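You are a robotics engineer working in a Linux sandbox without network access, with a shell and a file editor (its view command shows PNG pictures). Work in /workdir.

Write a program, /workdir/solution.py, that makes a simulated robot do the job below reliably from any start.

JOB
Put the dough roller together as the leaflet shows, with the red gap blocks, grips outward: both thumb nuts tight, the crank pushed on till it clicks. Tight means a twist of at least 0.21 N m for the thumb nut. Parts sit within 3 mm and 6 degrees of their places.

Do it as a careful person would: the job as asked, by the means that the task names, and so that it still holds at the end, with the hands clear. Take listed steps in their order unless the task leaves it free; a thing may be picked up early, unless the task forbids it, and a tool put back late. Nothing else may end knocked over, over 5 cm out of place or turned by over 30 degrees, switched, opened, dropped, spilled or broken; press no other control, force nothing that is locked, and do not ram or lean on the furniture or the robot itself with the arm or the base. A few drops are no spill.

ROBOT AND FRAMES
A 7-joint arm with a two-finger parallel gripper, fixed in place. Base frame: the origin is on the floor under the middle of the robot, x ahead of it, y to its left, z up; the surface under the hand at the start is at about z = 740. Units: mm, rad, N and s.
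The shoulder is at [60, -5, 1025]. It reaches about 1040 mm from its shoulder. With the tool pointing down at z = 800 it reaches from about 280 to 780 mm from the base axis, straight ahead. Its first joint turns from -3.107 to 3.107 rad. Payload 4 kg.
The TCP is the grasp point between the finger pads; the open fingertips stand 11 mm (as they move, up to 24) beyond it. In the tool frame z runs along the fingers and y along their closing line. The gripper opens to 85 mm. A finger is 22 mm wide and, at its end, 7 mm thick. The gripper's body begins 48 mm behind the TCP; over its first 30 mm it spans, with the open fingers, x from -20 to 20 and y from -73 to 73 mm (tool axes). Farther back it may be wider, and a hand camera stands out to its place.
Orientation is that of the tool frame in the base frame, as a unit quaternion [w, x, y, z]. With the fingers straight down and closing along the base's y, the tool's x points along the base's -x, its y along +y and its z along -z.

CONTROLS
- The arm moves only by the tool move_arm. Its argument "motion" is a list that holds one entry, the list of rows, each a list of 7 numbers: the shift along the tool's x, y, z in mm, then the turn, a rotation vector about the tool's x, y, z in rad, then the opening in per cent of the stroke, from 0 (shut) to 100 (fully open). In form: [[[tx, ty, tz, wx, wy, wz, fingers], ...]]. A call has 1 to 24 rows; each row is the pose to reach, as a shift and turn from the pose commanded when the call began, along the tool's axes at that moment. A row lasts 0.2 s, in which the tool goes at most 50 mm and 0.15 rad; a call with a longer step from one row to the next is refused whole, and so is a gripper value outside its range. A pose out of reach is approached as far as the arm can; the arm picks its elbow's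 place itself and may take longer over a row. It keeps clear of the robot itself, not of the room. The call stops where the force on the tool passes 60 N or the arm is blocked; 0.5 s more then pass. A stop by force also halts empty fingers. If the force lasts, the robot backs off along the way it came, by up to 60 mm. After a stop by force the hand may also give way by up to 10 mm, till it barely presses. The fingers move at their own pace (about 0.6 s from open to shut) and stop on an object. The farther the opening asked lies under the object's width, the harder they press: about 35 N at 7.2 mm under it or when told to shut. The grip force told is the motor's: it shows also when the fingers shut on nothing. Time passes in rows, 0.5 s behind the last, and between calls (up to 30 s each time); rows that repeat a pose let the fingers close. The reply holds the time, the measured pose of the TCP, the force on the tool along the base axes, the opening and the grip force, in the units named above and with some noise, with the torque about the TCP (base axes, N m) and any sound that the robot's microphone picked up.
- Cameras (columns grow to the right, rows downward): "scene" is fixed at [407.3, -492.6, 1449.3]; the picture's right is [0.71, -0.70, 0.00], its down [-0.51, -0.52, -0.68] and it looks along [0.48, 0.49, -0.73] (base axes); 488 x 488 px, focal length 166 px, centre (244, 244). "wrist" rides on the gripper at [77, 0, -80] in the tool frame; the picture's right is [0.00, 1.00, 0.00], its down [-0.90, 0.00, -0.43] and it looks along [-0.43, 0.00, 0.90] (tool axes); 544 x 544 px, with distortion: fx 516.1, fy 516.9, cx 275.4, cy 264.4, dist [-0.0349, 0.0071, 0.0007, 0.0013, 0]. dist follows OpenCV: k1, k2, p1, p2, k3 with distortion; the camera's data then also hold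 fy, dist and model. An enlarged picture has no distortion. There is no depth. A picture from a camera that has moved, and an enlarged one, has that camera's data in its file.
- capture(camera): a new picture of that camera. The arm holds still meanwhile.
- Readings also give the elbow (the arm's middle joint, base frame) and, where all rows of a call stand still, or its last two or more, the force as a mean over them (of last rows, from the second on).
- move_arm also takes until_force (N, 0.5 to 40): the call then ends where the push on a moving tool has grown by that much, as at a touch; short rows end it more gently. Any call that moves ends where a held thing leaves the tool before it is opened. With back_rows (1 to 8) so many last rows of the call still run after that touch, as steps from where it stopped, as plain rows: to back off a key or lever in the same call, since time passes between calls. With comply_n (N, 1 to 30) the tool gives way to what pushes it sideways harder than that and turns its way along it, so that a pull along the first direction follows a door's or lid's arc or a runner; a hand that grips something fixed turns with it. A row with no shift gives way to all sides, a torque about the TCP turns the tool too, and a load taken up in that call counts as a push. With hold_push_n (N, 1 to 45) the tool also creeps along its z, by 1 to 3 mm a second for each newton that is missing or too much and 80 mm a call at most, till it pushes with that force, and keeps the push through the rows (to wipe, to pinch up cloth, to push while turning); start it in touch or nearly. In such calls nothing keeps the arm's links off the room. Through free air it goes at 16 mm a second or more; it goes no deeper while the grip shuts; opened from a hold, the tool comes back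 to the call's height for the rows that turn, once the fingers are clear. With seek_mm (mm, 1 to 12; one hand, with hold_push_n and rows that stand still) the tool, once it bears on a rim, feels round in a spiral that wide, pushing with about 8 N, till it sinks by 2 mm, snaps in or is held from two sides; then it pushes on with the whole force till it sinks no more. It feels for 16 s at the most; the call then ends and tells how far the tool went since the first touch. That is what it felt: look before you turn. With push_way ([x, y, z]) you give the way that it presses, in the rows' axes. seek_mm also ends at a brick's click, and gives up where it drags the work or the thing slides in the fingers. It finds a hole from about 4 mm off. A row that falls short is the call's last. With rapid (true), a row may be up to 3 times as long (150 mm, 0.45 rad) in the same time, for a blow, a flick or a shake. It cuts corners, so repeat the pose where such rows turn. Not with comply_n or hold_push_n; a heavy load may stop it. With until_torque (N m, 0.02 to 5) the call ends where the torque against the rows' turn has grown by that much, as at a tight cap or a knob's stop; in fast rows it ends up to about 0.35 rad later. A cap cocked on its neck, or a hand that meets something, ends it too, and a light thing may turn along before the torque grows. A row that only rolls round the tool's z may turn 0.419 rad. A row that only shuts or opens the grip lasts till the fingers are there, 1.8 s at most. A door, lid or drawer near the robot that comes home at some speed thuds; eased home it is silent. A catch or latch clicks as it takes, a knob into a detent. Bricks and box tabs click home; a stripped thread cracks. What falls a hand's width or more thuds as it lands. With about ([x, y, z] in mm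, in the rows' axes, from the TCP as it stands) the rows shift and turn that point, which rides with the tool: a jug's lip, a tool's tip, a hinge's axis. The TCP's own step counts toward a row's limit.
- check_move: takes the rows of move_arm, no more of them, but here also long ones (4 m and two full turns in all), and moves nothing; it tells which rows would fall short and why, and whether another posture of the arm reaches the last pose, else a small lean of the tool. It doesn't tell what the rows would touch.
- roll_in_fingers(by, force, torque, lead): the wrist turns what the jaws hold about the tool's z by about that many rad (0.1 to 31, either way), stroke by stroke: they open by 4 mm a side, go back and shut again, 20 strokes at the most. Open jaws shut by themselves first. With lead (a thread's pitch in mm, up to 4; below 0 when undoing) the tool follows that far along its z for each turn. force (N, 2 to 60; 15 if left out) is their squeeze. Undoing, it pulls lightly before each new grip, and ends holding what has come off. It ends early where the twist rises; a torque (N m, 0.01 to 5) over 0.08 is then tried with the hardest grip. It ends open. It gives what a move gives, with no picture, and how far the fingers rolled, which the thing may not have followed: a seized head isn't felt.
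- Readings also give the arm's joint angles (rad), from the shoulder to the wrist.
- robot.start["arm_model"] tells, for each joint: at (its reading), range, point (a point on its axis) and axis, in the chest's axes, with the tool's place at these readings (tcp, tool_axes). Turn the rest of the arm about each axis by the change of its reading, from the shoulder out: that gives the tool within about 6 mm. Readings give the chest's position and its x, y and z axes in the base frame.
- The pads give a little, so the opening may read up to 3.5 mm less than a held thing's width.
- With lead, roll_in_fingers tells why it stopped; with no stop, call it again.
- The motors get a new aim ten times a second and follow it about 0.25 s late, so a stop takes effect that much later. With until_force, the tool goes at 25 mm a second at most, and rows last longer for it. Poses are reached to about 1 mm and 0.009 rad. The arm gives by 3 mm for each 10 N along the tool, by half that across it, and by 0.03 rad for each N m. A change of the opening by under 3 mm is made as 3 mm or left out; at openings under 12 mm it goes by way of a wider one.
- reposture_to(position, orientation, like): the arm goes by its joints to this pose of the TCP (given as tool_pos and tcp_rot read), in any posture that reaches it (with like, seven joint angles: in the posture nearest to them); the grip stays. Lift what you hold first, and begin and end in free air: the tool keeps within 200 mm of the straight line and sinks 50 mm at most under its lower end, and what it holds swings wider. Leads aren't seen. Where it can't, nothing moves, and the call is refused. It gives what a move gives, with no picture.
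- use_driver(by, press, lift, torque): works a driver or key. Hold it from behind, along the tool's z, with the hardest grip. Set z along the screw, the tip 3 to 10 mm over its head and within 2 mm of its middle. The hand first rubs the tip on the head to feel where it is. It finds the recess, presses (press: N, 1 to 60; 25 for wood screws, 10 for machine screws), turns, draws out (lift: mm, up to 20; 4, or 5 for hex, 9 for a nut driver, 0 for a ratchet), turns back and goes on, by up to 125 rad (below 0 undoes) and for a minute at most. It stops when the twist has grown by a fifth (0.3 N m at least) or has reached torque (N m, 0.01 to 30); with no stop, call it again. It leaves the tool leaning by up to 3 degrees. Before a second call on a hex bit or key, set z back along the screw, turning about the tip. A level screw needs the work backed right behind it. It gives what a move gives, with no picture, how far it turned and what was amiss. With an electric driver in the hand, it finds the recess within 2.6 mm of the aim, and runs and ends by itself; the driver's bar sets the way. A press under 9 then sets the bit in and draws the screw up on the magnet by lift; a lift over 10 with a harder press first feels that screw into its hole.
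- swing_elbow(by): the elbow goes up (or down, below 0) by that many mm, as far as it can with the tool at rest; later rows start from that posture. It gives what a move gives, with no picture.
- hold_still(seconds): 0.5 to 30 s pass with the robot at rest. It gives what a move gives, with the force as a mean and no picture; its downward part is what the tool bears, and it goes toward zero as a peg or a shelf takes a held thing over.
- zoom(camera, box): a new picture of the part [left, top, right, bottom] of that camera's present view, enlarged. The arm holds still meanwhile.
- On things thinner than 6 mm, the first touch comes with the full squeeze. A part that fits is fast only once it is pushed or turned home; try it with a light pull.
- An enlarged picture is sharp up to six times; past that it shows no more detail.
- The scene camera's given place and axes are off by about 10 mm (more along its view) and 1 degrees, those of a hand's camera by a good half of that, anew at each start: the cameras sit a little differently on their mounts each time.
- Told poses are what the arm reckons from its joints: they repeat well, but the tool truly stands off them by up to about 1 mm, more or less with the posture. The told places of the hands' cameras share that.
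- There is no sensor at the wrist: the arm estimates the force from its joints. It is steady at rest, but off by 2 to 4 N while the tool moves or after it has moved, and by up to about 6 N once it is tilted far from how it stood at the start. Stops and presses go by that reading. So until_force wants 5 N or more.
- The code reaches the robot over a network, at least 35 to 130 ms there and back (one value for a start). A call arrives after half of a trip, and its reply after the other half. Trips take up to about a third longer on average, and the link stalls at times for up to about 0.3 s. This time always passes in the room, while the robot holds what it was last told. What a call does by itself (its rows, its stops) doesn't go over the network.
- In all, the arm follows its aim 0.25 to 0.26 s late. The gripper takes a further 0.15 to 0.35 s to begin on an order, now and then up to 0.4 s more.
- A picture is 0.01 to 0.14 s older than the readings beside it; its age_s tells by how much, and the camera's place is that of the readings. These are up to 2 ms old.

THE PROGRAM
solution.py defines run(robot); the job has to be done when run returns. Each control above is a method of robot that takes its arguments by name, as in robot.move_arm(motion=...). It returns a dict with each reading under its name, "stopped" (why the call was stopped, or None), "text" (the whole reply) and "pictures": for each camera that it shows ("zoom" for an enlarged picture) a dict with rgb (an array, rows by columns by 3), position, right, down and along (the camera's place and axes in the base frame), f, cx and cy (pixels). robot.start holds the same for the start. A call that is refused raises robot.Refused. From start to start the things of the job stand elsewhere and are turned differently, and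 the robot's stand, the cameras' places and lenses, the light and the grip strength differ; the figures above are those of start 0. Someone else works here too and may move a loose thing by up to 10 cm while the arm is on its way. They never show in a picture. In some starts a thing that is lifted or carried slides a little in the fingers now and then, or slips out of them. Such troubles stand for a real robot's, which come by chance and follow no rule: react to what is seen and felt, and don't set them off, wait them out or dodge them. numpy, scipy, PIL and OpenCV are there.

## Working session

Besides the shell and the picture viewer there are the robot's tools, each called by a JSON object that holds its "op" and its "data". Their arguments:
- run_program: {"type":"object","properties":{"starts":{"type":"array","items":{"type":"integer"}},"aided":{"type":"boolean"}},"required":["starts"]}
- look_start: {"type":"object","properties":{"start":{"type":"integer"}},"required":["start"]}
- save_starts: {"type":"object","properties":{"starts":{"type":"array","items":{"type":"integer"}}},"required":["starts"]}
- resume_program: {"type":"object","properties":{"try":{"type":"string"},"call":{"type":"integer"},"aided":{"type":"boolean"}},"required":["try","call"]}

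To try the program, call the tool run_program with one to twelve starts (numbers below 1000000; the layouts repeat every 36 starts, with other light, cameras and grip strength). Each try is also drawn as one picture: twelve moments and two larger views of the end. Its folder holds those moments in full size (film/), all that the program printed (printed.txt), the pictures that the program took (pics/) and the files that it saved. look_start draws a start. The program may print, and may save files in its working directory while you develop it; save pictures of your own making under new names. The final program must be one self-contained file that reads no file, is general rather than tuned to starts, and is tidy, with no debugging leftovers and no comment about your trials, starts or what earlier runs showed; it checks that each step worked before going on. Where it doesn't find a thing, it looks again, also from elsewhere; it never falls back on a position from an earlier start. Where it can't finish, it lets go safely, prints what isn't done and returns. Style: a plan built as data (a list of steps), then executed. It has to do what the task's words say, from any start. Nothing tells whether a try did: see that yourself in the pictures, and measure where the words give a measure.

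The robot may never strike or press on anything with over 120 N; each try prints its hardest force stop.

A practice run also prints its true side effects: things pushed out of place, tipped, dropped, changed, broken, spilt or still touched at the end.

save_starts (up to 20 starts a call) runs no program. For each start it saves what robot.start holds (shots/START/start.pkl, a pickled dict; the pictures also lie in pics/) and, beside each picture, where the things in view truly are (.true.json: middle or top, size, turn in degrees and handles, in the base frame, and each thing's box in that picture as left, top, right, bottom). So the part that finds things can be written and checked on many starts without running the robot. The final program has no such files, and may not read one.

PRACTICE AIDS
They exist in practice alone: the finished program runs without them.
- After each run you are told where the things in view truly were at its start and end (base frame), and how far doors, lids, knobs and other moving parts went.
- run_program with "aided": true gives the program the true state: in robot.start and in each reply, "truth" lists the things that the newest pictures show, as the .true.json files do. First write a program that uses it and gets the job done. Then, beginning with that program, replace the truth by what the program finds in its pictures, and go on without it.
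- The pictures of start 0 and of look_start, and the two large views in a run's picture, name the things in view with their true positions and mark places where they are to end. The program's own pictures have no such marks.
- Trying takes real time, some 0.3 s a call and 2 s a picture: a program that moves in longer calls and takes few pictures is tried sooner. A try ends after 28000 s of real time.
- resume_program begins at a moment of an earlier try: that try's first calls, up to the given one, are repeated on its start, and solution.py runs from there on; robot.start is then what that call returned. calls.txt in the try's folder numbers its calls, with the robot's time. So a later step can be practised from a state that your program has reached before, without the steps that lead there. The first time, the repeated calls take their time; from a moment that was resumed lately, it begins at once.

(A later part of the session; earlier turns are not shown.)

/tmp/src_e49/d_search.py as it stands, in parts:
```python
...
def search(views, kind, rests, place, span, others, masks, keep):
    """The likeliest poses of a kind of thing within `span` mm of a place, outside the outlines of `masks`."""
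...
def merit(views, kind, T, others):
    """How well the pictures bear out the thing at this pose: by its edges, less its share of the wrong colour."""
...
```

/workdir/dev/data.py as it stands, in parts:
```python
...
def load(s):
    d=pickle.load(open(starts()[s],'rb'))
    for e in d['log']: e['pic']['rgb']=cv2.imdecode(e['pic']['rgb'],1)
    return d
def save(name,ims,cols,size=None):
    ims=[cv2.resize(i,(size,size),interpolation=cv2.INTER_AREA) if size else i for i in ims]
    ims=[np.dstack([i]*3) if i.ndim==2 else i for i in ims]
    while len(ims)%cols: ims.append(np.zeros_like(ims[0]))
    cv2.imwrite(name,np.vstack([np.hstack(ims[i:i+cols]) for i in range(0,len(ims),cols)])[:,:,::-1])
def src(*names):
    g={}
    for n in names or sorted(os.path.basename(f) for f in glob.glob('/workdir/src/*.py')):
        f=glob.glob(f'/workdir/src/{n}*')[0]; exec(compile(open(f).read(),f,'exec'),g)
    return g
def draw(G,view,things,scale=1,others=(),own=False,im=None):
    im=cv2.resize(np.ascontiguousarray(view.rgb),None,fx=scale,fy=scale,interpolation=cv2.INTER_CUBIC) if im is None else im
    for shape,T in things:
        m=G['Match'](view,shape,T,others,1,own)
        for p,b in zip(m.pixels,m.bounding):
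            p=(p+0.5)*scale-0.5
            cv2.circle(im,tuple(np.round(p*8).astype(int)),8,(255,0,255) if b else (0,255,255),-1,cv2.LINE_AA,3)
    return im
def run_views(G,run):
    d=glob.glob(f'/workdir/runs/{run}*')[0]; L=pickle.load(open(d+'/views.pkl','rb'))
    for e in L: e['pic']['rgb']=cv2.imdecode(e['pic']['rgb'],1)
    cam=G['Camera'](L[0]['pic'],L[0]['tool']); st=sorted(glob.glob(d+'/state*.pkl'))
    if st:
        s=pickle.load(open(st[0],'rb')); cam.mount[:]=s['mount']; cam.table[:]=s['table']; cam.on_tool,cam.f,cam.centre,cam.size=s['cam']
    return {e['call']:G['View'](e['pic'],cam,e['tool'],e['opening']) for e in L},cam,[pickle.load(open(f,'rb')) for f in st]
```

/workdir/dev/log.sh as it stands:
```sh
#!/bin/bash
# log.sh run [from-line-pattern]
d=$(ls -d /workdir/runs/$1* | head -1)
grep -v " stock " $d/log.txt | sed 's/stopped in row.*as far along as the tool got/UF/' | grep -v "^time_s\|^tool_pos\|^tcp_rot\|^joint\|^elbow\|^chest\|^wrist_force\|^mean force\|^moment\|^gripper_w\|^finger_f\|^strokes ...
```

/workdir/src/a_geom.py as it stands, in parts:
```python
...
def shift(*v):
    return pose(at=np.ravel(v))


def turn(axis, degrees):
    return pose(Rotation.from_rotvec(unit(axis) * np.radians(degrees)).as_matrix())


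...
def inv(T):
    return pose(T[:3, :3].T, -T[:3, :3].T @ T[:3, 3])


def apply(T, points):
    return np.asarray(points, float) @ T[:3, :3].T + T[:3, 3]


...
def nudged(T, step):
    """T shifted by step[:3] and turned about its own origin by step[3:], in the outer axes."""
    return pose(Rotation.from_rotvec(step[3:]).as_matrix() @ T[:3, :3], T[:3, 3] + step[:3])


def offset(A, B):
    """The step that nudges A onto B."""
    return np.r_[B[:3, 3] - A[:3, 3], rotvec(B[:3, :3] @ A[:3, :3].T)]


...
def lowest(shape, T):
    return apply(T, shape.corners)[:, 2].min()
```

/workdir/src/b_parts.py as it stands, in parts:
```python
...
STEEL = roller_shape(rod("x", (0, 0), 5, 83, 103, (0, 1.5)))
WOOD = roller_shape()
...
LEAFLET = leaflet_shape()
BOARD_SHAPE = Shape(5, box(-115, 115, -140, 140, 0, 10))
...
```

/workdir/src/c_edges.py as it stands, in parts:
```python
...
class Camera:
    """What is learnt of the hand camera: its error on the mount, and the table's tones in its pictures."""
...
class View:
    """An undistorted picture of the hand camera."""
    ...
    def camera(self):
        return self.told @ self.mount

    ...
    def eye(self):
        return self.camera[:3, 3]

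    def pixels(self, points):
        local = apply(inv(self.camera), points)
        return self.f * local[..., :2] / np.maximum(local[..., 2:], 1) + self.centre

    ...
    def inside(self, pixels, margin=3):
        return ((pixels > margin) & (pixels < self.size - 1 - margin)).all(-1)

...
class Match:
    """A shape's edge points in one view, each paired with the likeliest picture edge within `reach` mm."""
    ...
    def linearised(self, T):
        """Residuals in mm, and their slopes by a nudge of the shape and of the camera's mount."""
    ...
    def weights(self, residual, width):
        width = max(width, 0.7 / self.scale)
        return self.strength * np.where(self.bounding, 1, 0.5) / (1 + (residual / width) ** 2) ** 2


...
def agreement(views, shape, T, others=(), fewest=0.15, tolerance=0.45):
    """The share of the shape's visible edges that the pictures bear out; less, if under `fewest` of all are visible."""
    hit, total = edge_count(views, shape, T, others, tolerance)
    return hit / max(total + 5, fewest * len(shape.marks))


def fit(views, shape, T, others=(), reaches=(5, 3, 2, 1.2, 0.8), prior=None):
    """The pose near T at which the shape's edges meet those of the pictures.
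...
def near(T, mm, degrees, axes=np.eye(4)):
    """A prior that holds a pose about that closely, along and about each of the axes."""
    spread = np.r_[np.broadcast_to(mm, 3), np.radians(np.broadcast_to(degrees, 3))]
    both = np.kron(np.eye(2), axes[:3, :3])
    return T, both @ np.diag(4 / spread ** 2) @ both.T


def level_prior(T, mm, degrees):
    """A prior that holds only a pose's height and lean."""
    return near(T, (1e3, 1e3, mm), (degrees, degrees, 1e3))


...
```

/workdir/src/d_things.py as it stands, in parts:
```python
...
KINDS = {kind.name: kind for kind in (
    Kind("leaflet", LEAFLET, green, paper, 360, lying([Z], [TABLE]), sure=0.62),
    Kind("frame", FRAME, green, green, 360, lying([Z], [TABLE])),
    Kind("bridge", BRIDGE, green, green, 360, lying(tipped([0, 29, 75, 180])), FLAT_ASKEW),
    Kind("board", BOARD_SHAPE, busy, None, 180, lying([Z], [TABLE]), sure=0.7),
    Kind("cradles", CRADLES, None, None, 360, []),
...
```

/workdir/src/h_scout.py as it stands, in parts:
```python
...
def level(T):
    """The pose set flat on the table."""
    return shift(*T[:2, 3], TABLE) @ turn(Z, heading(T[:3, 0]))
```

```bash
cd /workdir && W=190 dev/log.sh 037_start226 | awk '$1>=405 && $1<=575' ; echo; W=190 dev/log.sh 037_start224 | awk '$1>=235 && $1<=290'; grep -h "^25[4-8] " runs/037_start224/replies.txt | cut -c1-420;  grep -h "^50[2-5] " runs/037_start226/replies.txt | cut -c1-420
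```

```text
 412   867s c88 in hand 0.53 [0.5 0.1 0.1 | 0.1 -0.2 -0.5] or 0.62 SLID [4.6 -0.1 0.9 | 0.2 0.1 0.2]
 412   867s c88 frame 0.54 [0.8 0.5 -0.0 | 0.0 0.0 0.3]
 414   870s c88 fed in 6.59 [-1.1 -1.3 -2.1] UF
 416   872s c89 in hand 0.79 [0.4 -0.5 0.1 | -0.5 -0.1 0.2] or 0.79
 418   876s c89 fed in 5.57 [-2.2 -1.4 -1.5] UF
 420   877s c89 in hand 0.78 [0.0 0.1 0.3 | 0.3 0.3 0.2] or 0.78
 422   880s c89 fed in 5.78 [0.0 -0.6 -1.4] UF
 424   881s c90 in hand 0.78 [0.4 -0.5 0.7 | -0.2 0.3 -0.2] or 0.78
 426   884s c90 fed in 4.21 [-0.7 -2.1 0.3] UF
 427   885s c90 fed in 4.37 [1.5 -1.6 4.4] None
 430   890s c90 caught? [5.0 2.2 1.2]
 431   891s c90 TROUBLE the feed table has missed its guides <657.8 73.6 868.6 yaw98 tilt170>
 441   903s c91 in hand 0.57 [-0.6 -0.0 -0.3 | 0.9 0.4 0.3] or 0.57
 442   906s c91 fed in -0.67 [-2.7 -0.7 -1.0] UF
 455   919s c94 inspect feed table 0.61 <440.9 370.4 743.0 yaw-121 tilt67>
 465   931s c98 inspect feed table 0.74 <440.5 370.8 743.0 yaw-121 tilt68>
 497   957s c106 plan feed table site 1 width 4.60 cost 0.00 7.44 4.35 lean 37.97 30.10 roll -105.73 74.23 early 0 open 22.60 22.60 tries 1 6 chain 1
 505   980s c106 TROUBLE the arm fell short <403.2 139.5 1007.9 yaw3 tilt141>
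 510   989s c106 twisted [128.7 -15.8 119.0 100.2 33.6 29.6 -80.9]
 511   995s c106 reposture 45 [2.5 10.0 3.0 98.5 -1.4 26.6 1.0]
 522  1008s c109 inspect feed table 0.74 <440.1 370.6 742.6 yaw-121 tilt68>
 527  1008s c110 plan feed table site 1 width 4.60 cost 0.00 7.39 4.35 lean 37.69 30.10 roll -105.72 74.23 early 0 open 22.60 22.60 tries 1 4 chain 1
 536  1024s c110 before grasp 0.77 [0.5 0.1 0.1 | -0.1 -0.0 -0.1]
 540  1030s c110 gripped 5.30 27.40 [-2.7 -0.5 -0.7] [0.2 0.3 -0.3 | 0.3 0.5 -0.1]
 541  1032s c110 lifted 4.90 [-1.4 -0.1 -2.9]
 551  1044s c111 in hand 0.89 [0.7 -0.2 0.6 | -0.1 0.4 0.3] or 0.89
 551  1044s c111 frame 0.65 [-0.1 -0.6 0.1 | 0.0 -0.0 -0.4]
 553  1047s c111 fed in 0.52 [-1.1 -2.4 2.7] None
 556  1052s c111 caught? [0.9 2.8 0.7]
 567  1063s c112 frame 0.66 [-0.2 -0.7 0.2 | 0.0 -0.0 0.1]
 567  1063s c112 at seat? feed table 0.74 0.22 0.62
 567  1063s c112 STEP crank pushed on till it clicks 
 575  1071s c113 inspect crank 0.72 <615.3 339.0 761.5 yaw90 tilt1>

 251   320s c99 plan red block site 17 width 32.00 cost 13.13 15.19 4.25 lean 29.55 30.00 roll 50.28 -60.89 early 2 open 50.00 50.00 tries 0 180 chain 2
 258   340s c100 TROUBLE the arm fell short <606.7 -124.3 914.1 yaw42 tilt153>
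 261   345s c100 twisted [-54.3 31.9 -84.3 97.7 -113.3 -46.3 173.9]
 262   354s c100 reposture 45 [3.5 9.9 4.4 99.0 -2.9 25.9 2.9]
 270   362s c102 inspect red block 0.82 <681.4 75.1 749.8 yaw-21 tilt89>
 273   362s c104 plan red block site 17 width 32.00 cost 13.13 14.24 4.25 lean 30.99 30.00 roll 49.99 -60.89 early 2 open 50.00 50.00 tries 0 187 chain 2
 276   368s c104 before grasp 0.84 [-0.0 -0.0 0.1 | -0.0 -0.1 -0.1]
 280   375s c104 gripped 32.30 27.60 [1.4 0.4 1.6] [0.1 0.2 0.8 | 0.0 -0.1 0.1]
 281   376s c104 lifted 32.30 [-0.1 -0.2 -1.1]
 288   384s c105 in hand 0.95 [-0.5 -0.1 0.1 | 0.1 2.0 -0.2] or 0.95
 289   386s c105 fed in 0.03 [1.7 0.7 2.2] UF
254 swing_elbow {'by': 300} time_s: 331.3 | tool_pos: [558.7, -260.9, 912.9] | tcp_rot: [0.085, 0.941, 0.058, 0.323] | wrist_force: [1.2, 0.9, 1.3] | moment: [0.07, 0.4, -0.31] | gripper_width: 85.1 | finger_force: 0.0 | joint angles: [-0.724, 0.466, -0.127, 2.019, -1.436, 0.211, 2.115] | elbow: [198.0, -129.0, 1401.1] | out of reach, approached as far as the arm can: row 1 | chest position: [-0.0, 0.0, 1024.9] | che
255 move_arm {} time_s: 334.2 | tool_pos: [585.4, -186.3, 886.5] | tcp_rot: [0.161, 0.937, 0.218, 0.22] | wrist_force: [-0.1, -0.8, 1.0] | moment: [0.24, 0.08, -0.01] | gripper_width: 85.1 | finger_force: 0.2 | joint angles: [-0.684, 0.557, -0.515, 1.962, -1.897, -0.328, 2.773] | elbow: [226.1, -143.9, 1384.0] | joints allow a turn about the tool's z of: [6.283, -0.349] | chest position: [-0.0, 0.0, 1024.9] | chest a
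256 swing_elbow {'by': 300} time_s: 335.4 | tool_pos: [585.3, -186.2, 886.4] | tcp_rot: [0.16, 0.937, 0.218, 0.221] | wrist_force: [0.2, -0.7, 1.7] | moment: [0.17, 0.2, -0.02] | gripper_width: 85.1 | finger_force: 0.0 | joint angles: [-0.593, 0.531, -0.38, 1.965, -2.012, -0.26, 2.866] | elbow: [231.2, -122.0, 1389.0] | out of reach, approached as far as the arm can: row 1 | chest position: [-0.0, 0.0, 1024.9] | ches
257 move_arm {} time_s: 337.8 | tool_pos: [623.5, -78.0, 914.4] | tcp_rot: [0.211, 0.889, 0.404, 0.04] | wrist_force: [0.7, -0.4, 1.4] | moment: [0.19, 0.0, -0.05] | gripper_width: 85.1 | finger_force: 0.0 | joint angles: [-0.607, 1.204, -1.597, 1.571, -1.529, -1.74, 3.061] | elbow: [374.0, -233.0, 1181.8] | out of reach, approached as far as the arm can: row 5 (row 5: joint 7 at its end (1 is at the shoulder); short
258 move_arm {} time_s: 339.7 | tool_pos: [606.7, -124.3, 914.1] | tcp_rot: [0.2, 0.912, 0.337, 0.122] | wrist_force: [1.7, 0.9, 0.7] | moment: [0.03, 0.3, -0.14] | gripper_width: 85.1 | finger_force: 0.0 | joint angles: [-0.82, 1.222, -1.672, 1.763, -1.459, -1.627, 2.902] | elbow: [319.0, -295.9, 1175.1] | joints allow a turn about the tool's z of: [5.934, 0.0] | chest position: [-0.0, 0.0, 1024.9] | chest axes: [[1
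502 move_arm {} time_s: 976.3 | tool_pos: [408.2, 129.5, 1006.5] | tcp_rot: [0.125, 0.944, -0.01, 0.305] | wrist_force: [-1.5, -0.7, -1.7] | moment: [0.11, -0.47, 0.21] | gripper_width: 85.1 | finger_force: 0.1 | joint angles: [2.66, -0.134, 1.728, 2.224, 0.998, 0.988, -1.562] | elbow: [110.0, -12.0, 1442.9] | joints allow a turn about the tool's z of: [1.571, -5.061] | chest position: [-0.1, -0.1, 1024.9] | chest ax
503 swing_elbow {'by': 300} time_s: 977.2 | tool_pos: [408.2, 129.5, 1006.8] | tcp_rot: [0.125, 0.944, -0.01, 0.305] | wrist_force: [-1.6, -0.8, -1.6] | moment: [0.13, -0.47, 0.23] | gripper_width: 85.1 | finger_force: 0.0 | joint angles: [2.66, -0.133, 1.728, 2.224, 0.998, 0.988, -1.562] | elbow: [110.0, -12.0, 1442.9] | out of reach, approached as far as the arm can: row 1 | chest position: [-0.1, -0.1, 1024.9] | c
504 move_arm {} time_s: 978.9 | tool_pos: [383.5, 198.0, 1022.9] | tcp_rot: [0.12, 0.943, -0.052, 0.305] | wrist_force: [-1.6, -0.4, -1.1] | moment: [0.09, -0.2, -0.03] | gripper_width: 85.1 | finger_force: 0.1 | joint angles: [3.061, -0.469, 1.632, 2.061, 1.091, 1.506, -1.939] | elbow: [245.0, -2.9, 1403.1] | out of reach, approached as far as the arm can: row 3 (row 3: joint 1 at its end (1 is at the shoulder); sho
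505 move_arm {} time_s: 980.5 | tool_pos: [403.2, 139.5, 1007.9] | tcp_rot: [0.125, 0.944, -0.016, 0.306] | wrist_force: [-2.1, 0.4, -0.8] | moment: [-0.04, -0.34, -0.07] | gripper_width: 85.1 | finger_force: 0.0 | joint angles: [2.763, -0.489, 1.463, 2.208, 1.169, 1.426, -1.848] | elbow: [242.0, -61.0, 1398.9] | joints allow a turn about the tool's z of: [1.396, -5.061] | chest position: [-0.1, -0.1, 1024.9] | chest
```

```bash
cd /workdir && W=150 dev/log.sh 037_start217 | awk '$1<63 || ($1>800 && $1<930)' | grep -v "before grasp\| frame 0.*\[\|lifted"; cat > dev/t85.py <<'EOF'
import sys; sys.path.insert(0,'/workdir/dev')
from data import *
G=src(); globals().update(G)
V,cam,S=run_views(G,sys.argv[1])
calls=sorted(V)[:6]; print(calls,cam.table)
things=[(KINDS[n].shape,T) for n,T,q in S[0]['things']]
save('/tmp/m.png',[draw(G,V[c],things,1) for c in calls],3)
EOF
python dev/t85.py 037_start217
```

```text
  56    71s c12 calibrated [3.0 4.7 2.4 | 0.9 -0.3 -0.4] 0.63
  56    71s c131 STEP steel roller into the slots (np.int64(-602), np.int64(574))
 806  1491s c785 find again feed table 0.40 <395.5 167.4 757.5 yaw-55 tilt53>
 806  1491s c871 find askew feed table 0.40 <395.5 167.4 757.5 yaw-55 tilt53>
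 806  1491s c924 find again feed table 0.41 <516.9 -433.6 744.2 yaw127 tilt68>
 806  1491s c959 find askew feed table 0.41 <516.9 -433.6 744.2 yaw127 tilt68>
 831  1540s c999 find again feed table 0.43 <517.3 -432.7 747.0 yaw127 tilt69>
 831  1540s c1006 find askew feed table 0.43 <517.3 -432.7 747.0 yaw127 tilt69>
 841  1582s c1008 inspect feed table 0.60 <516.7 -429.2 753.6 yaw127 tilt68>
 844  1582s c1009 plan feed table site 9 width 4.60 cost 0.10 3.75 2.03 lean 2.25 1.50 roll -103.04 67.55 early 2 open 22.60 22.60 tries 0 89 chain 2
 856  1602s c1009 gripped 5.10 28.30 [-0.9 -1.0 2.9] [-0.3 -0.7 0.0 | 0.0 0.3 0.3]
 860  1607s c1009 TROUBLE the held thing left the tool <531.2 -421.1 844.1 yaw-109 tilt178>
 870  1618s c1028 inspect feed table 0.30 <459.6 -462.5 754.5 yaw-19 tilt68>
 910  1671s c1044 find again feed table 0.53 <487.8 -529.9 743.0 yaw180 tilt67>
 910  1671s c1119 find askew feed table 0.53 <487.8 -529.9 743.0 yaw180 tilt67>
 920  1713s c1121 inspect feed table 0.64 <487.7 -529.3 742.9 yaw-180 tilt67>
 929  1713s c1125 plan feed table site 1 width 4.60 cost 1.60 37.78 2.00 lean 67.32 0.08 roll -70.80 -4.48 early 0 open 22.60 22.60 tries 3 31 chain 1
[11, 14, 18, 21, 25, 28] [5.121531   0.3465321  0.39968377]
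```

View /tmp/m.png

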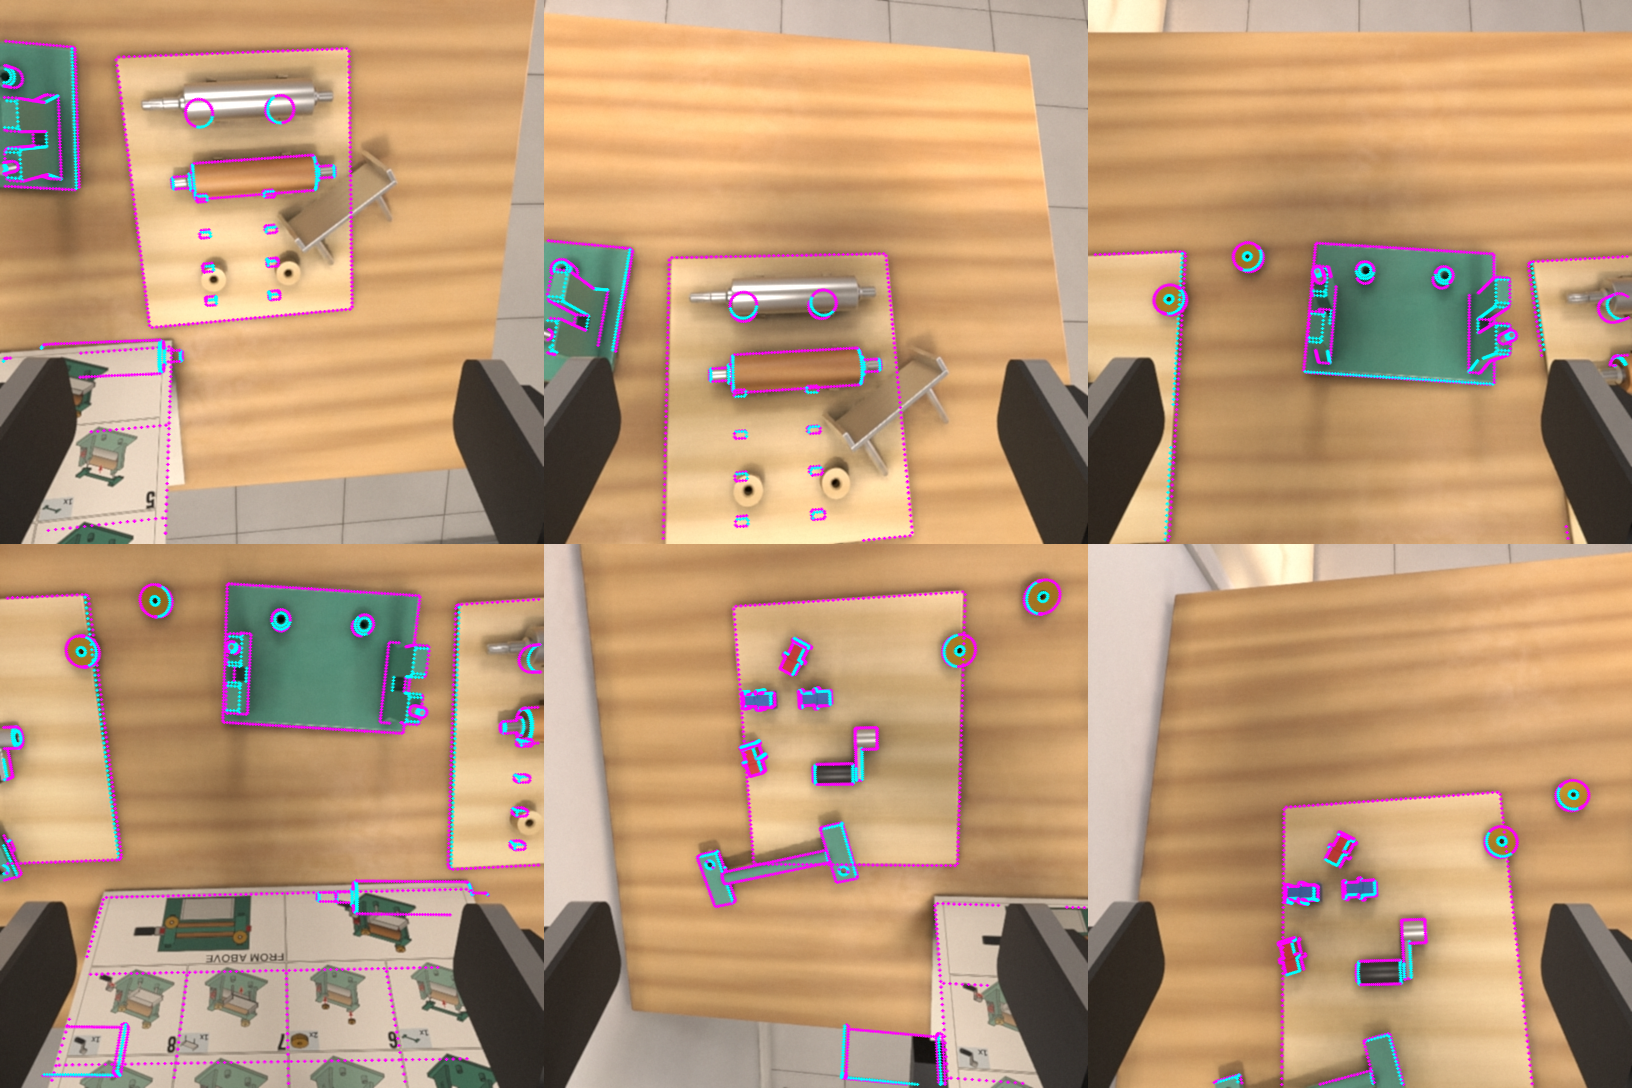

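```bash
cd /workdir && grep " stock " runs/037_start217/log.txt | head -30 | cut -c1-120; cat > dev/t86.py <<'EOF'
import sys; sys.path.insert(0,'/workdir/dev')
from data import *
G=src(); globals().update(G)
V,cam,S=run_views(G,sys.argv[1])
calls=sorted(V)[:6]; vs=[V[c] for c in calls]
ims=[]
for v in (vs[0],vs[3]):
    ims+=[v.rgb]+[(np.clip(f(v),0,1)*255).astype(np.uint8) for f in (grey,polished,paper)]
save('/tmp/m.png',ims,4,450)
for n,T,q in S[0]['things']:
    if n=='leaflet': print(T.round(2))
EOF
python dev/t86.py 037_start217
```

```text
  28    26s c10 stock leaflet 0.73 <393.2 -7.3 744.2 yaw92 tilt0>
  28    26s c11 stock frame 0.65 <643.0 -42.4 738.6 yaw86 tilt1>
  56    71s c15 stock bridge 0.66 <425.5 382.5 754.6 yaw-74 tilt3>
  56    71s c23 stock board 0.66 <570.6 -302.1 738.2 yaw93 tilt1>
  56    71s c31 stock board 0.55 <569.5 303.0 738.8 yaw93 tilt2>
  56    71s c32 stock wooden roller 0.47 <590.2 -310.2 764.9 yaw94 tilt0>
  56    71s c43 stock steel roller 0.38 <397.5 -146.6 768.6 yaw91 tilt2>
  56    71s c46 stock red block 0.62 <548.1 405.2 741.5 yaw-163 tilt1>
  56    71s c49 stock red block 0.60 <653.7 357.9 744.1 yaw152 tilt2>
  56    71s c49 stock blue block 0.60 <610.0 398.4 738.9 yaw-89 tilt1>
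  56    71s c50 stock blue block 0.65 <612.9 336.9 750.2 yaw-87 tilt2>
  56    71s c51 stock thumb nut 0.61 <707.9 122.1 739.9 yaw-64 tilt5>
  56    71s c53 stock thumb nut 0.59 <658.9 196.9 749.4 yaw82 tilt3>
  56    71s c60 stock crank 0.59 <571.9 294.9 761.4 yaw92 tilt2>
  56    71s c131 stock feed table 0.61 <148.2 247.8 740.5 yaw88 tilt55>
 102   148s c146 stock board 0.65 <570.5 -302.3 737.7 yaw93 tilt1>
 102   148s c154 stock board 0.59 <569.4 302.9 739.1 yaw93 tilt2>
 481   806s c248 stock board 0.66 <568.7 303.0 740.5 yaw93 tilt2>
 481   806s c257 stock board 0.65 <570.5 -302.4 738.0 yaw93 tilt1>
 562   914s c275 stock board 0.66 <570.5 -302.4 738.3 yaw93 tilt0>
 562   914s c284 stock board 0.60 <568.7 303.3 740.4 yaw93 tilt2>
 673  1249s c330 stock board 0.68 <570.8 -302.0 738.7 yaw93 tilt0>
 673  1249s c339 stock board 0.65 <568.8 303.1 740.3 yaw93 tilt2>
 732  1362s c505 stock board 0.65 <570.3 -302.2 738.0 yaw93 tilt1>
 732  1362s c513 stock board 0.58 <569.3 303.1 739.5 yaw93 tilt2>
 806  1491s c734 stock board 0.67 <568.9 302.7 740.9 yaw93 tilt2>
 806  1491s c741 stock board 0.62 <570.5 -302.6 738.0 yaw93 tilt1>
 910  1671s c1033 stock board 0.68 <570.8 -301.9 737.5 yaw93 tilt1>
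 910  1671s c1038 stock board 0.66 <568.9 302.7 738.4 yaw93 tilt1>
[[-3.0000e-02 -1.0000e+00 -1.0000e-02  3.9324e+02]
 [ 1.0000e+00 -3.0000e-02  0.0000e+00 -7.2900e+00]
 [-0.0000e+00 -1.0000e-02  1.0000e+00  7.4420e+02]
 [ 0.0000e+00  0.0000e+00  0.0000e+00  1.0000e+00]]
```

View /tmp/m.png

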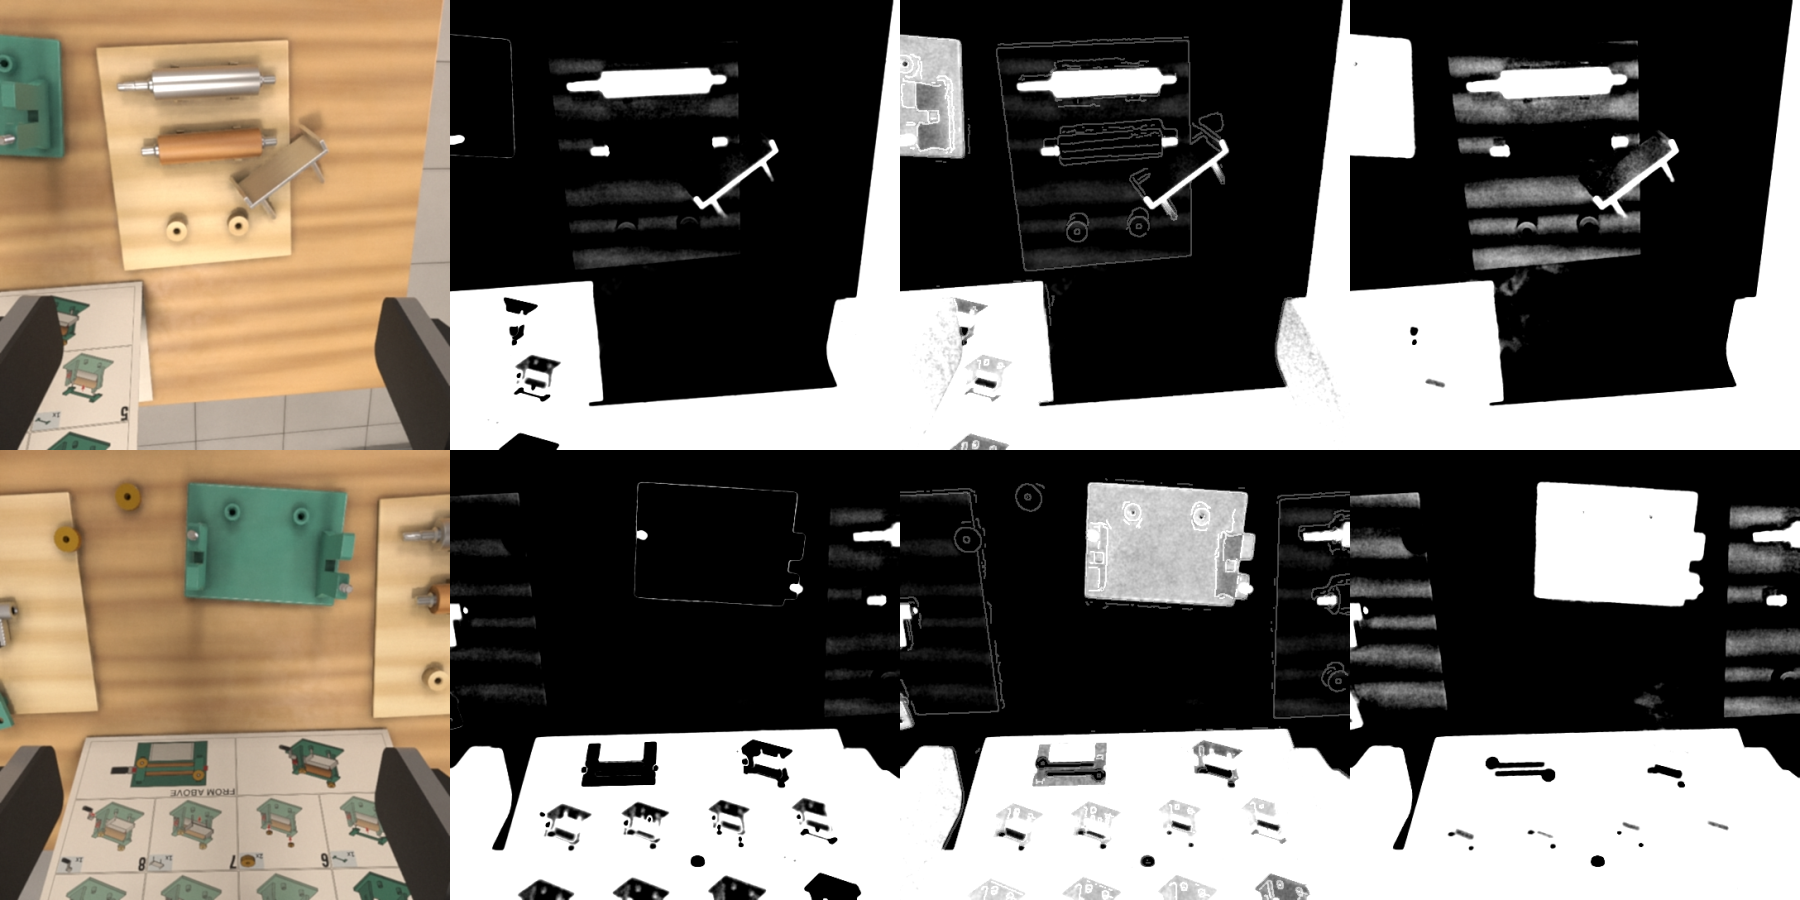

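```bash
cd /workdir && cat > dev/t87.py <<'EOF'
import glob,re,collections,numpy as np
st=collections.defaultdict(list)
for f in sorted(glob.glob('/workdir/runs/0*/log.txt')):
    run=f.split('/')[-2]
    if int(run[:3]) not in (23,24,28,30,31,35,37): continue
    for l in open(f):
        if ' STEP ' in l: break
        m=re.search(r' stock ([a-z ]+) ([\d.]+) (.*)',l)
        if m: st[m[1]].append((float(m[2]),run[1:3]+'/'+run[9:]))
for k,v in st.items(): print(k,len(v),'median',np.median([a for a,b in v]),sorted(v)[:9])
EOF
python dev/t87.py; cat > dev/t88.py <<'EOF'
import sys; sys.path.insert(0,'/workdir/dev')
from data import *
G=src(); globals().update(G); np.set_printoptions(precision=1,suppress=True,linewidth=200)
V,cam,S=run_views(G,sys.argv[1])
vs=[V[c] for c in sorted(V)[:6]]
tests=[('steel',STEEL,shift(664.8,-304.9,768.1)@turn(Z,93.5)),('wood',WOOD,shift(590.7,-308.9,768)@turn(Z,93.5))]+[(n,KINDS[n].shape,T) for n,T,q in S[0]['things'] if n in('board','frame')]
for n,shape,T in tests:
    print(n,'joint',round(agreement(vs,shape,T),2))
    for k,v in enumerate(vs):
        if v.inside(v.pixels(apply(T,shape.corners))).mean()>0.3:
            U=fit([v],shape,T,(),prior=near(T,(8,8,0.1),0.1)); print('   view',k,offset(T,U)[:3],round(agreement([v],shape,T),2),round(agreement([v],shape,U),2))
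EOF
python dev/t88.py 037_start217
```

```text
leaflet 80 median 0.74 [(0.6, '23/91'), (0.63, '30/137'), (0.63, '35/208'), (0.63, '37/225'), (0.64, '24/98'), (0.64, '28/105'), (0.64, '31/158'), (0.64, '35/210'), (0.65, '24/89')]
frame 80 median 0.66 [(0.47, '28/105'), (0.48, '24/98'), (0.5, '28/98'), (0.5, '30/119'), (0.51, '24/91'), (0.53, '23/96'), (0.53, '35/211'), (0.53, '37/219'), (0.54, '31/172')]
bridge 80 median 0.73 [(0.55, '28/121'), (0.57, '23/96'), (0.57, '24/100'), (0.59, '24/91'), (0.59, '31/174'), (0.6, '28/115'), (0.61, '30/108'), (0.62, '28/123'), (0.63, '30/137')]
board 160 median 0.76 [(0.55, '24/100'), (0.55, '31/174'), (0.55, '31/176'), (0.55, '37/217'), (0.58, '23/96'), (0.58, '35/208'), (0.59, '28/123'), (0.6, '30/108'), (0.61, '30/114')]
wooden roller 80 median 0.63 [(0.41, '24/100'), (0.47, '31/174'), (0.47, '37/217'), (0.49, '35/182'), (0.49, '37/221'), (0.5, '28/106'), (0.5, '31/172'), (0.52, '31/175'), (0.53, '23/96')]
steel roller 80 median 0.49 [(0.36, '35/210'), (0.38, '31/174'), (0.38, '37/217'), (0.38, '37/220'), (0.4, '35/208'), (0.4, '37/219'), (0.41, '23/92'), (0.41, '30/108'), (0.42, '30/137')]
red block 160 median 0.66 [(0.47, '23/91'), (0.47, '35/210'), (0.48, '35/208'), (0.5, '24/91'), (0.5, '37/216'), (0.52, '24/99'), (0.54, '30/114'), (0.55, '30/114'), (0.55, '31/176')]
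blue block 160 median 0.68 [(0.5, '24/100'), (0.5, '35/208'), (0.51, '31/174'), (0.52, '23/96'), (0.52, '31/176'), (0.54, '24/91'), (0.54, '24/99'), (0.55, '28/115'), (0.55, '28/121')]
thumb nut 160 median 0.71 [(0.48, '28/105'), (0.48, '31/174'), (0.49, '31/176'), (0.5, '24/100'), (0.5, '35/208'), (0.51, '24/100'), (0.52, '30/137'), (0.53, '23/96'), (0.54, '24/99')]
crank 80 median 0.67 [(0.48, '24/91'), (0.48, '24/99'), (0.5, '23/96'), (0.51, '28/115'), (0.53, '31/176'), (0.53, '35/208'), (0.54, '24/100'), (0.54, '30/114'), (0.55, '28/105')]
feed table 80 median 0.68 [(0.39, '23/89'), (0.47, '23/92'), (0.53, '24/89'), (0.54, '24/98'), (0.55, '28/115'), (0.55, '31/160'), (0.56, '35/210'), (0.57, '24/100'), (0.58, '31/174')]
steel joint 0.33
   view 0 [ 0.1  0.1 -0. ] 0.42 0.42
   view 1 [-0.6 -1.6 -0. ] 0.27 0.46
   view 2 [ 0.4  0.7 -0. ] 0.32 0.32
   view 3 [ 1.6  0.1 -0. ] 0.25 0.29
wood joint 0.46
   view 0 [-0.1 -0.2 -0. ] 0.58 0.58
   view 1 [-0.9 -1.8  0. ] 0.33 0.62
   view 2 [-0.9 -1.7  0. ] 0.19 0.36
   view 3 [ 0.3 -0.4 -0. ] 0.47 0.5
frame joint 0.54
   view 0 [-1.2  1.2 -0. ] 0.33 0.6
   view 1 [-0.9 -0.2 -0. ] 0.49 0.58
   view 2 [ 0.1 -1.4 -0. ] 0.55 0.72
   view 3 [ 0.4 -0.  -0. ] 0.68 0.73
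board joint 0.62
   view 0 [ 0.1  0.  -0. ] 0.84 0.85
   view 1 [-0.9 -1.8 -0. ] 0.31 0.84
   view 3 [ 1.3  0.5 -0. ] 0.61 0.82
board joint 0.53
   view 2 [-1.   2.5  0. ] 0.27 0.69
   view 3 [-0.2  0.3 -0. ] 0.5 0.52
   view 4 [ 0.9  1.1 -0. ] 0.47 0.74
   view 5 [-0.1 -0.4 -0. ] 0.75 0.81
```

```bash
cd /workdir && cat > dev/t89.py <<'EOF'
# survey views: merit at the known places, before and after aligning the views
import sys,time; sys.path.insert(0,'/workdir/dev')
from data import *
G=src(); globals().update(G); np.set_printoptions(precision=2,suppress=True,linewidth=200)
def survey(run):
    d='/workdir/runs/'+run; L=pickle.load(open(d+'/views.pkl','rb'))[:6]; s=pickle.load(open(sorted(glob.glob(d+'/state*.pkl'))[0],'rb'))
    for e in L: e['pic']['rgb']=cv2.imdecode(e['pic']['rgb'],1)
    cam=Camera(L[0]['pic'],L[0]['tool']); cam.mount[:]=s['mount']; cam.table[:]=s['table']
    return [View(e['pic'],cam,e['tool'],e['opening']) for e in L],s
def align(view,marks):
    stiffness,total=np.diag([1]*3+[1/0.003**2]*3),np.zeros(6)
    for reach in (4,3,2,1.2):
        H,g=stiffness,stiffness@total
        for shape,T in marks:
            m=Match(view,shape,T,[o for o in marks if o[1] is not T],reach)
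            if len(m.points):
                residual,_,J=m.linearised(T); w=m.weights(residual,0.6*reach)
                H,g=H+(J.T*w)@J,g+J.T@(w*residual)
        step=-np.linalg.solve(H,g); total+=step
        view.told=view.camera@nudged(np.eye(4),step)@inv(view.mount)
    return total
def scores(vs,things):
    out=[]
    for k,(n,T) in enumerate(things):
        if n in('leaflet','cradles','frame'): continue
        kind=KINDS[n]; others=[(KINDS[m].shape,U) for j,(m,U) in enumerate(things) if j<k and m!='cradles']
        U=fit(vs,kind.shape,T,others,(4,3,2,1.2,0.8),level_prior(T,6,8)); out.append((n,merit(vs,kind,U,others),lowest(kind.shape,U)))
    return out
if __name__=='__main__':
    runs=sorted(os.path.basename(d) for d in glob.glob('/workdir/runs/03[0157]_*'))[int(sys.argv[1])::2]; res={}
    for run in runs:
        vs,s=survey(run); things=[(n,T) for n,T,q in s['things']]
        if run=='037_start217':
            things=[(n,{'steel roller':shift(664.8,-304.9,768.1)@turn(Z,93.5),'feed table':shift(516.7,-429.2,753.6)@turn(Z,127)@turn(X,68)}.get(n,T)) for n,T in things]
        a=scores(vs,things); t=time.time()
        for it in range(2):
            marks=[(KINDS[n].shape,T) for n,T in things if n in('leaflet','frame','board')]
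            tot=[align(v,[m for m in marks if m[0] is not LEAFLET]) for v in vs]
            if it==0: b=scores(vs,things)
            things=[(n,fit(vs,BOARD_SHAPE,T,(),(2,1.2,0.8),level_prior(level(T),0.2,0.05)) if n=='board' else T) for n,T in things]
        c=scores(vs,things); res[run]=(a,b,c)
    pickle.dump(res,open(f'/tmp/al{sys.argv[1]}.pkl','wb'))
EOF
(python dev/t89.py 0 & python dev/t89.py 1; wait); python - <<'EOF'
import pickle,numpy as np,collections
r={**pickle.load(open('/tmp/al0.pkl','rb')),**pickle.load(open('/tmp/al1.pkl','rb'))}
st=collections.defaultdict(list)
for run,(a,b,c) in r.items():
    for x,y,z in zip(a,b,c): st[x[0]].append((x[1],y[1],z[1]))
np.set_printoptions(precision=2)
for k,v in st.items(): v=np.array(v); print(k.ljust(14),'median',np.median(v,0),'p10',np.percentile(v,10,axis=0),'min',v.min(0))
print([(x[0],round(x[1],2),round(y[1],2)) for x,y in zip(*r['037_start217'][:2])])
EOF
```

```text
Traceback (most recent call last):
  File "/workdir/dev/t89.py", line 32, in <module>
    vs,s=survey(run); things=[(n,T) for n,T,q in s['things']]
         ~~~~~~^^^^^
  File "/workdir/dev/t89.py", line 6, in survey
    d='/workdir/runs/'+run; L=pickle.load(open(d+'/views.pkl','rb'))[:6]; s=pickle.load(open(sorted(glob.glob(d+'/state*.pkl'))[0],'rb'))
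                                          ~~~~^^^^^^^^^^^^^^^^^^^^^
FileNotFoundError: [Errno 2] No such file or directory: '/workdir/runs/030_start110/views.pkl'
Traceback (most recent call last):
  File "/workdir/dev/t89.py", line 32, in <module>
    vs,s=survey(run); things=[(n,T) for n,T,q in s['things']]
         ~~~~~~^^^^^
  File "/workdir/dev/t89.py", line 6, in survey
    d='/workdir/runs/'+run; L=pickle.load(open(d+'/views.pkl','rb'))[:6]; s=pickle.load(open(sorted(glob.glob(d+'/state*.pkl'))[0],'rb'))
                                          ~~~~^^^^^^^^^^^^^^^^^^^^^
FileNotFoundError: [Errno 2] No such file or directory: '/workdir/runs/030_start112/views.pkl'
Traceback (most recent call last):
  File "<stdin>", line 2, in <module>
FileNotFoundError: [Errno 2] No such file or directory: '/tmp/al0.pkl'
```

```bash
cd /workdir && sed -i "s#os.path.basename(d) for d in glob.glob('/workdir/runs/03\[0157\]_\*')#d.split('/')[-2] for d in glob.glob('/workdir/runs/03[0157]_*/views.pkl')#" dev/t89.py && (python dev/t89.py 0 & python dev/t89.py 1; wait); cat > dev/t89s.py <<'EOF'
import pickle,numpy as np,collections
r={**pickle.load(open('/tmp/al0.pkl','rb')),**pickle.load(open('/tmp/al1.pkl','rb'))}
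st=collections.defaultdict(list); print(len(r))
for run,(a,b,c) in r.items():
    for x,y,z in zip(a,b,c): st[x[0]].append((x[1],y[1],z[1]))
np.set_printoptions(precision=2)
for k,v in st.items(): v=np.array(v); print(k.ljust(14),'median',np.median(v,0),'p10',np.percentile(v,10,axis=0),'min',v.min(0))
if '037_start217' in r: print([(x[0],round(float(x[1]),2),round(float(y[1]),2)) for x,y in zip(*r['037_start217'][:2])])
EOF
python dev/t89s.py
```

```text
45
bridge         median [0.73 0.75 0.75] p10 [0.65 0.68 0.68] min [0.61 0.63 0.63]
board          median [0.77 0.85 0.86] p10 [0.65 0.76 0.76] min [0.55 0.67 0.67]
wooden roller  median [0.64 0.65 0.65] p10 [0.54 0.57 0.57] min [0.47 0.48 0.48]
steel roller   median [0.49 0.51 0.52] p10 [0.42 0.43 0.42] min [0.37 0.36 0.37]
red block      median [0.67 0.69 0.69] p10 [0.56 0.59 0.61] min [0.44 0.5  0.51]
blue block     median [0.68 0.71 0.71] p10 [0.61 0.64 0.64] min [0.51 0.58 0.58]
thumb nut      median [0.72 0.75 0.76] p10 [0.58 0.62 0.63] min [0.48 0.52 0.5 ]
crank          median [0.67 0.7  0.71] p10 [0.59 0.65 0.66] min [0.53 0.62 0.63]
feed table     median [0.69 0.69 0.69] p10 [0.6 0.6 0.6] min [0.51 0.54 0.55]
[('bridge', 0.66, 0.63), ('board', 0.67, 0.89), ('board', 0.56, 0.73), ('wooden roller', 0.47, 0.53), ('steel roller', 0.37, 0.43), ('red block', 0.59, 0.67), ('red block', 0.61, 0.7), ('blue block', 0.59, 0.58), ('blue block', 0.65, 0.68), ('thumb nut', 0.63, 0.72), ('thumb nut', 0.59, 0.64), ('crank', 0.6, 0.69), ('feed table', 0.51, 0.6)]
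```

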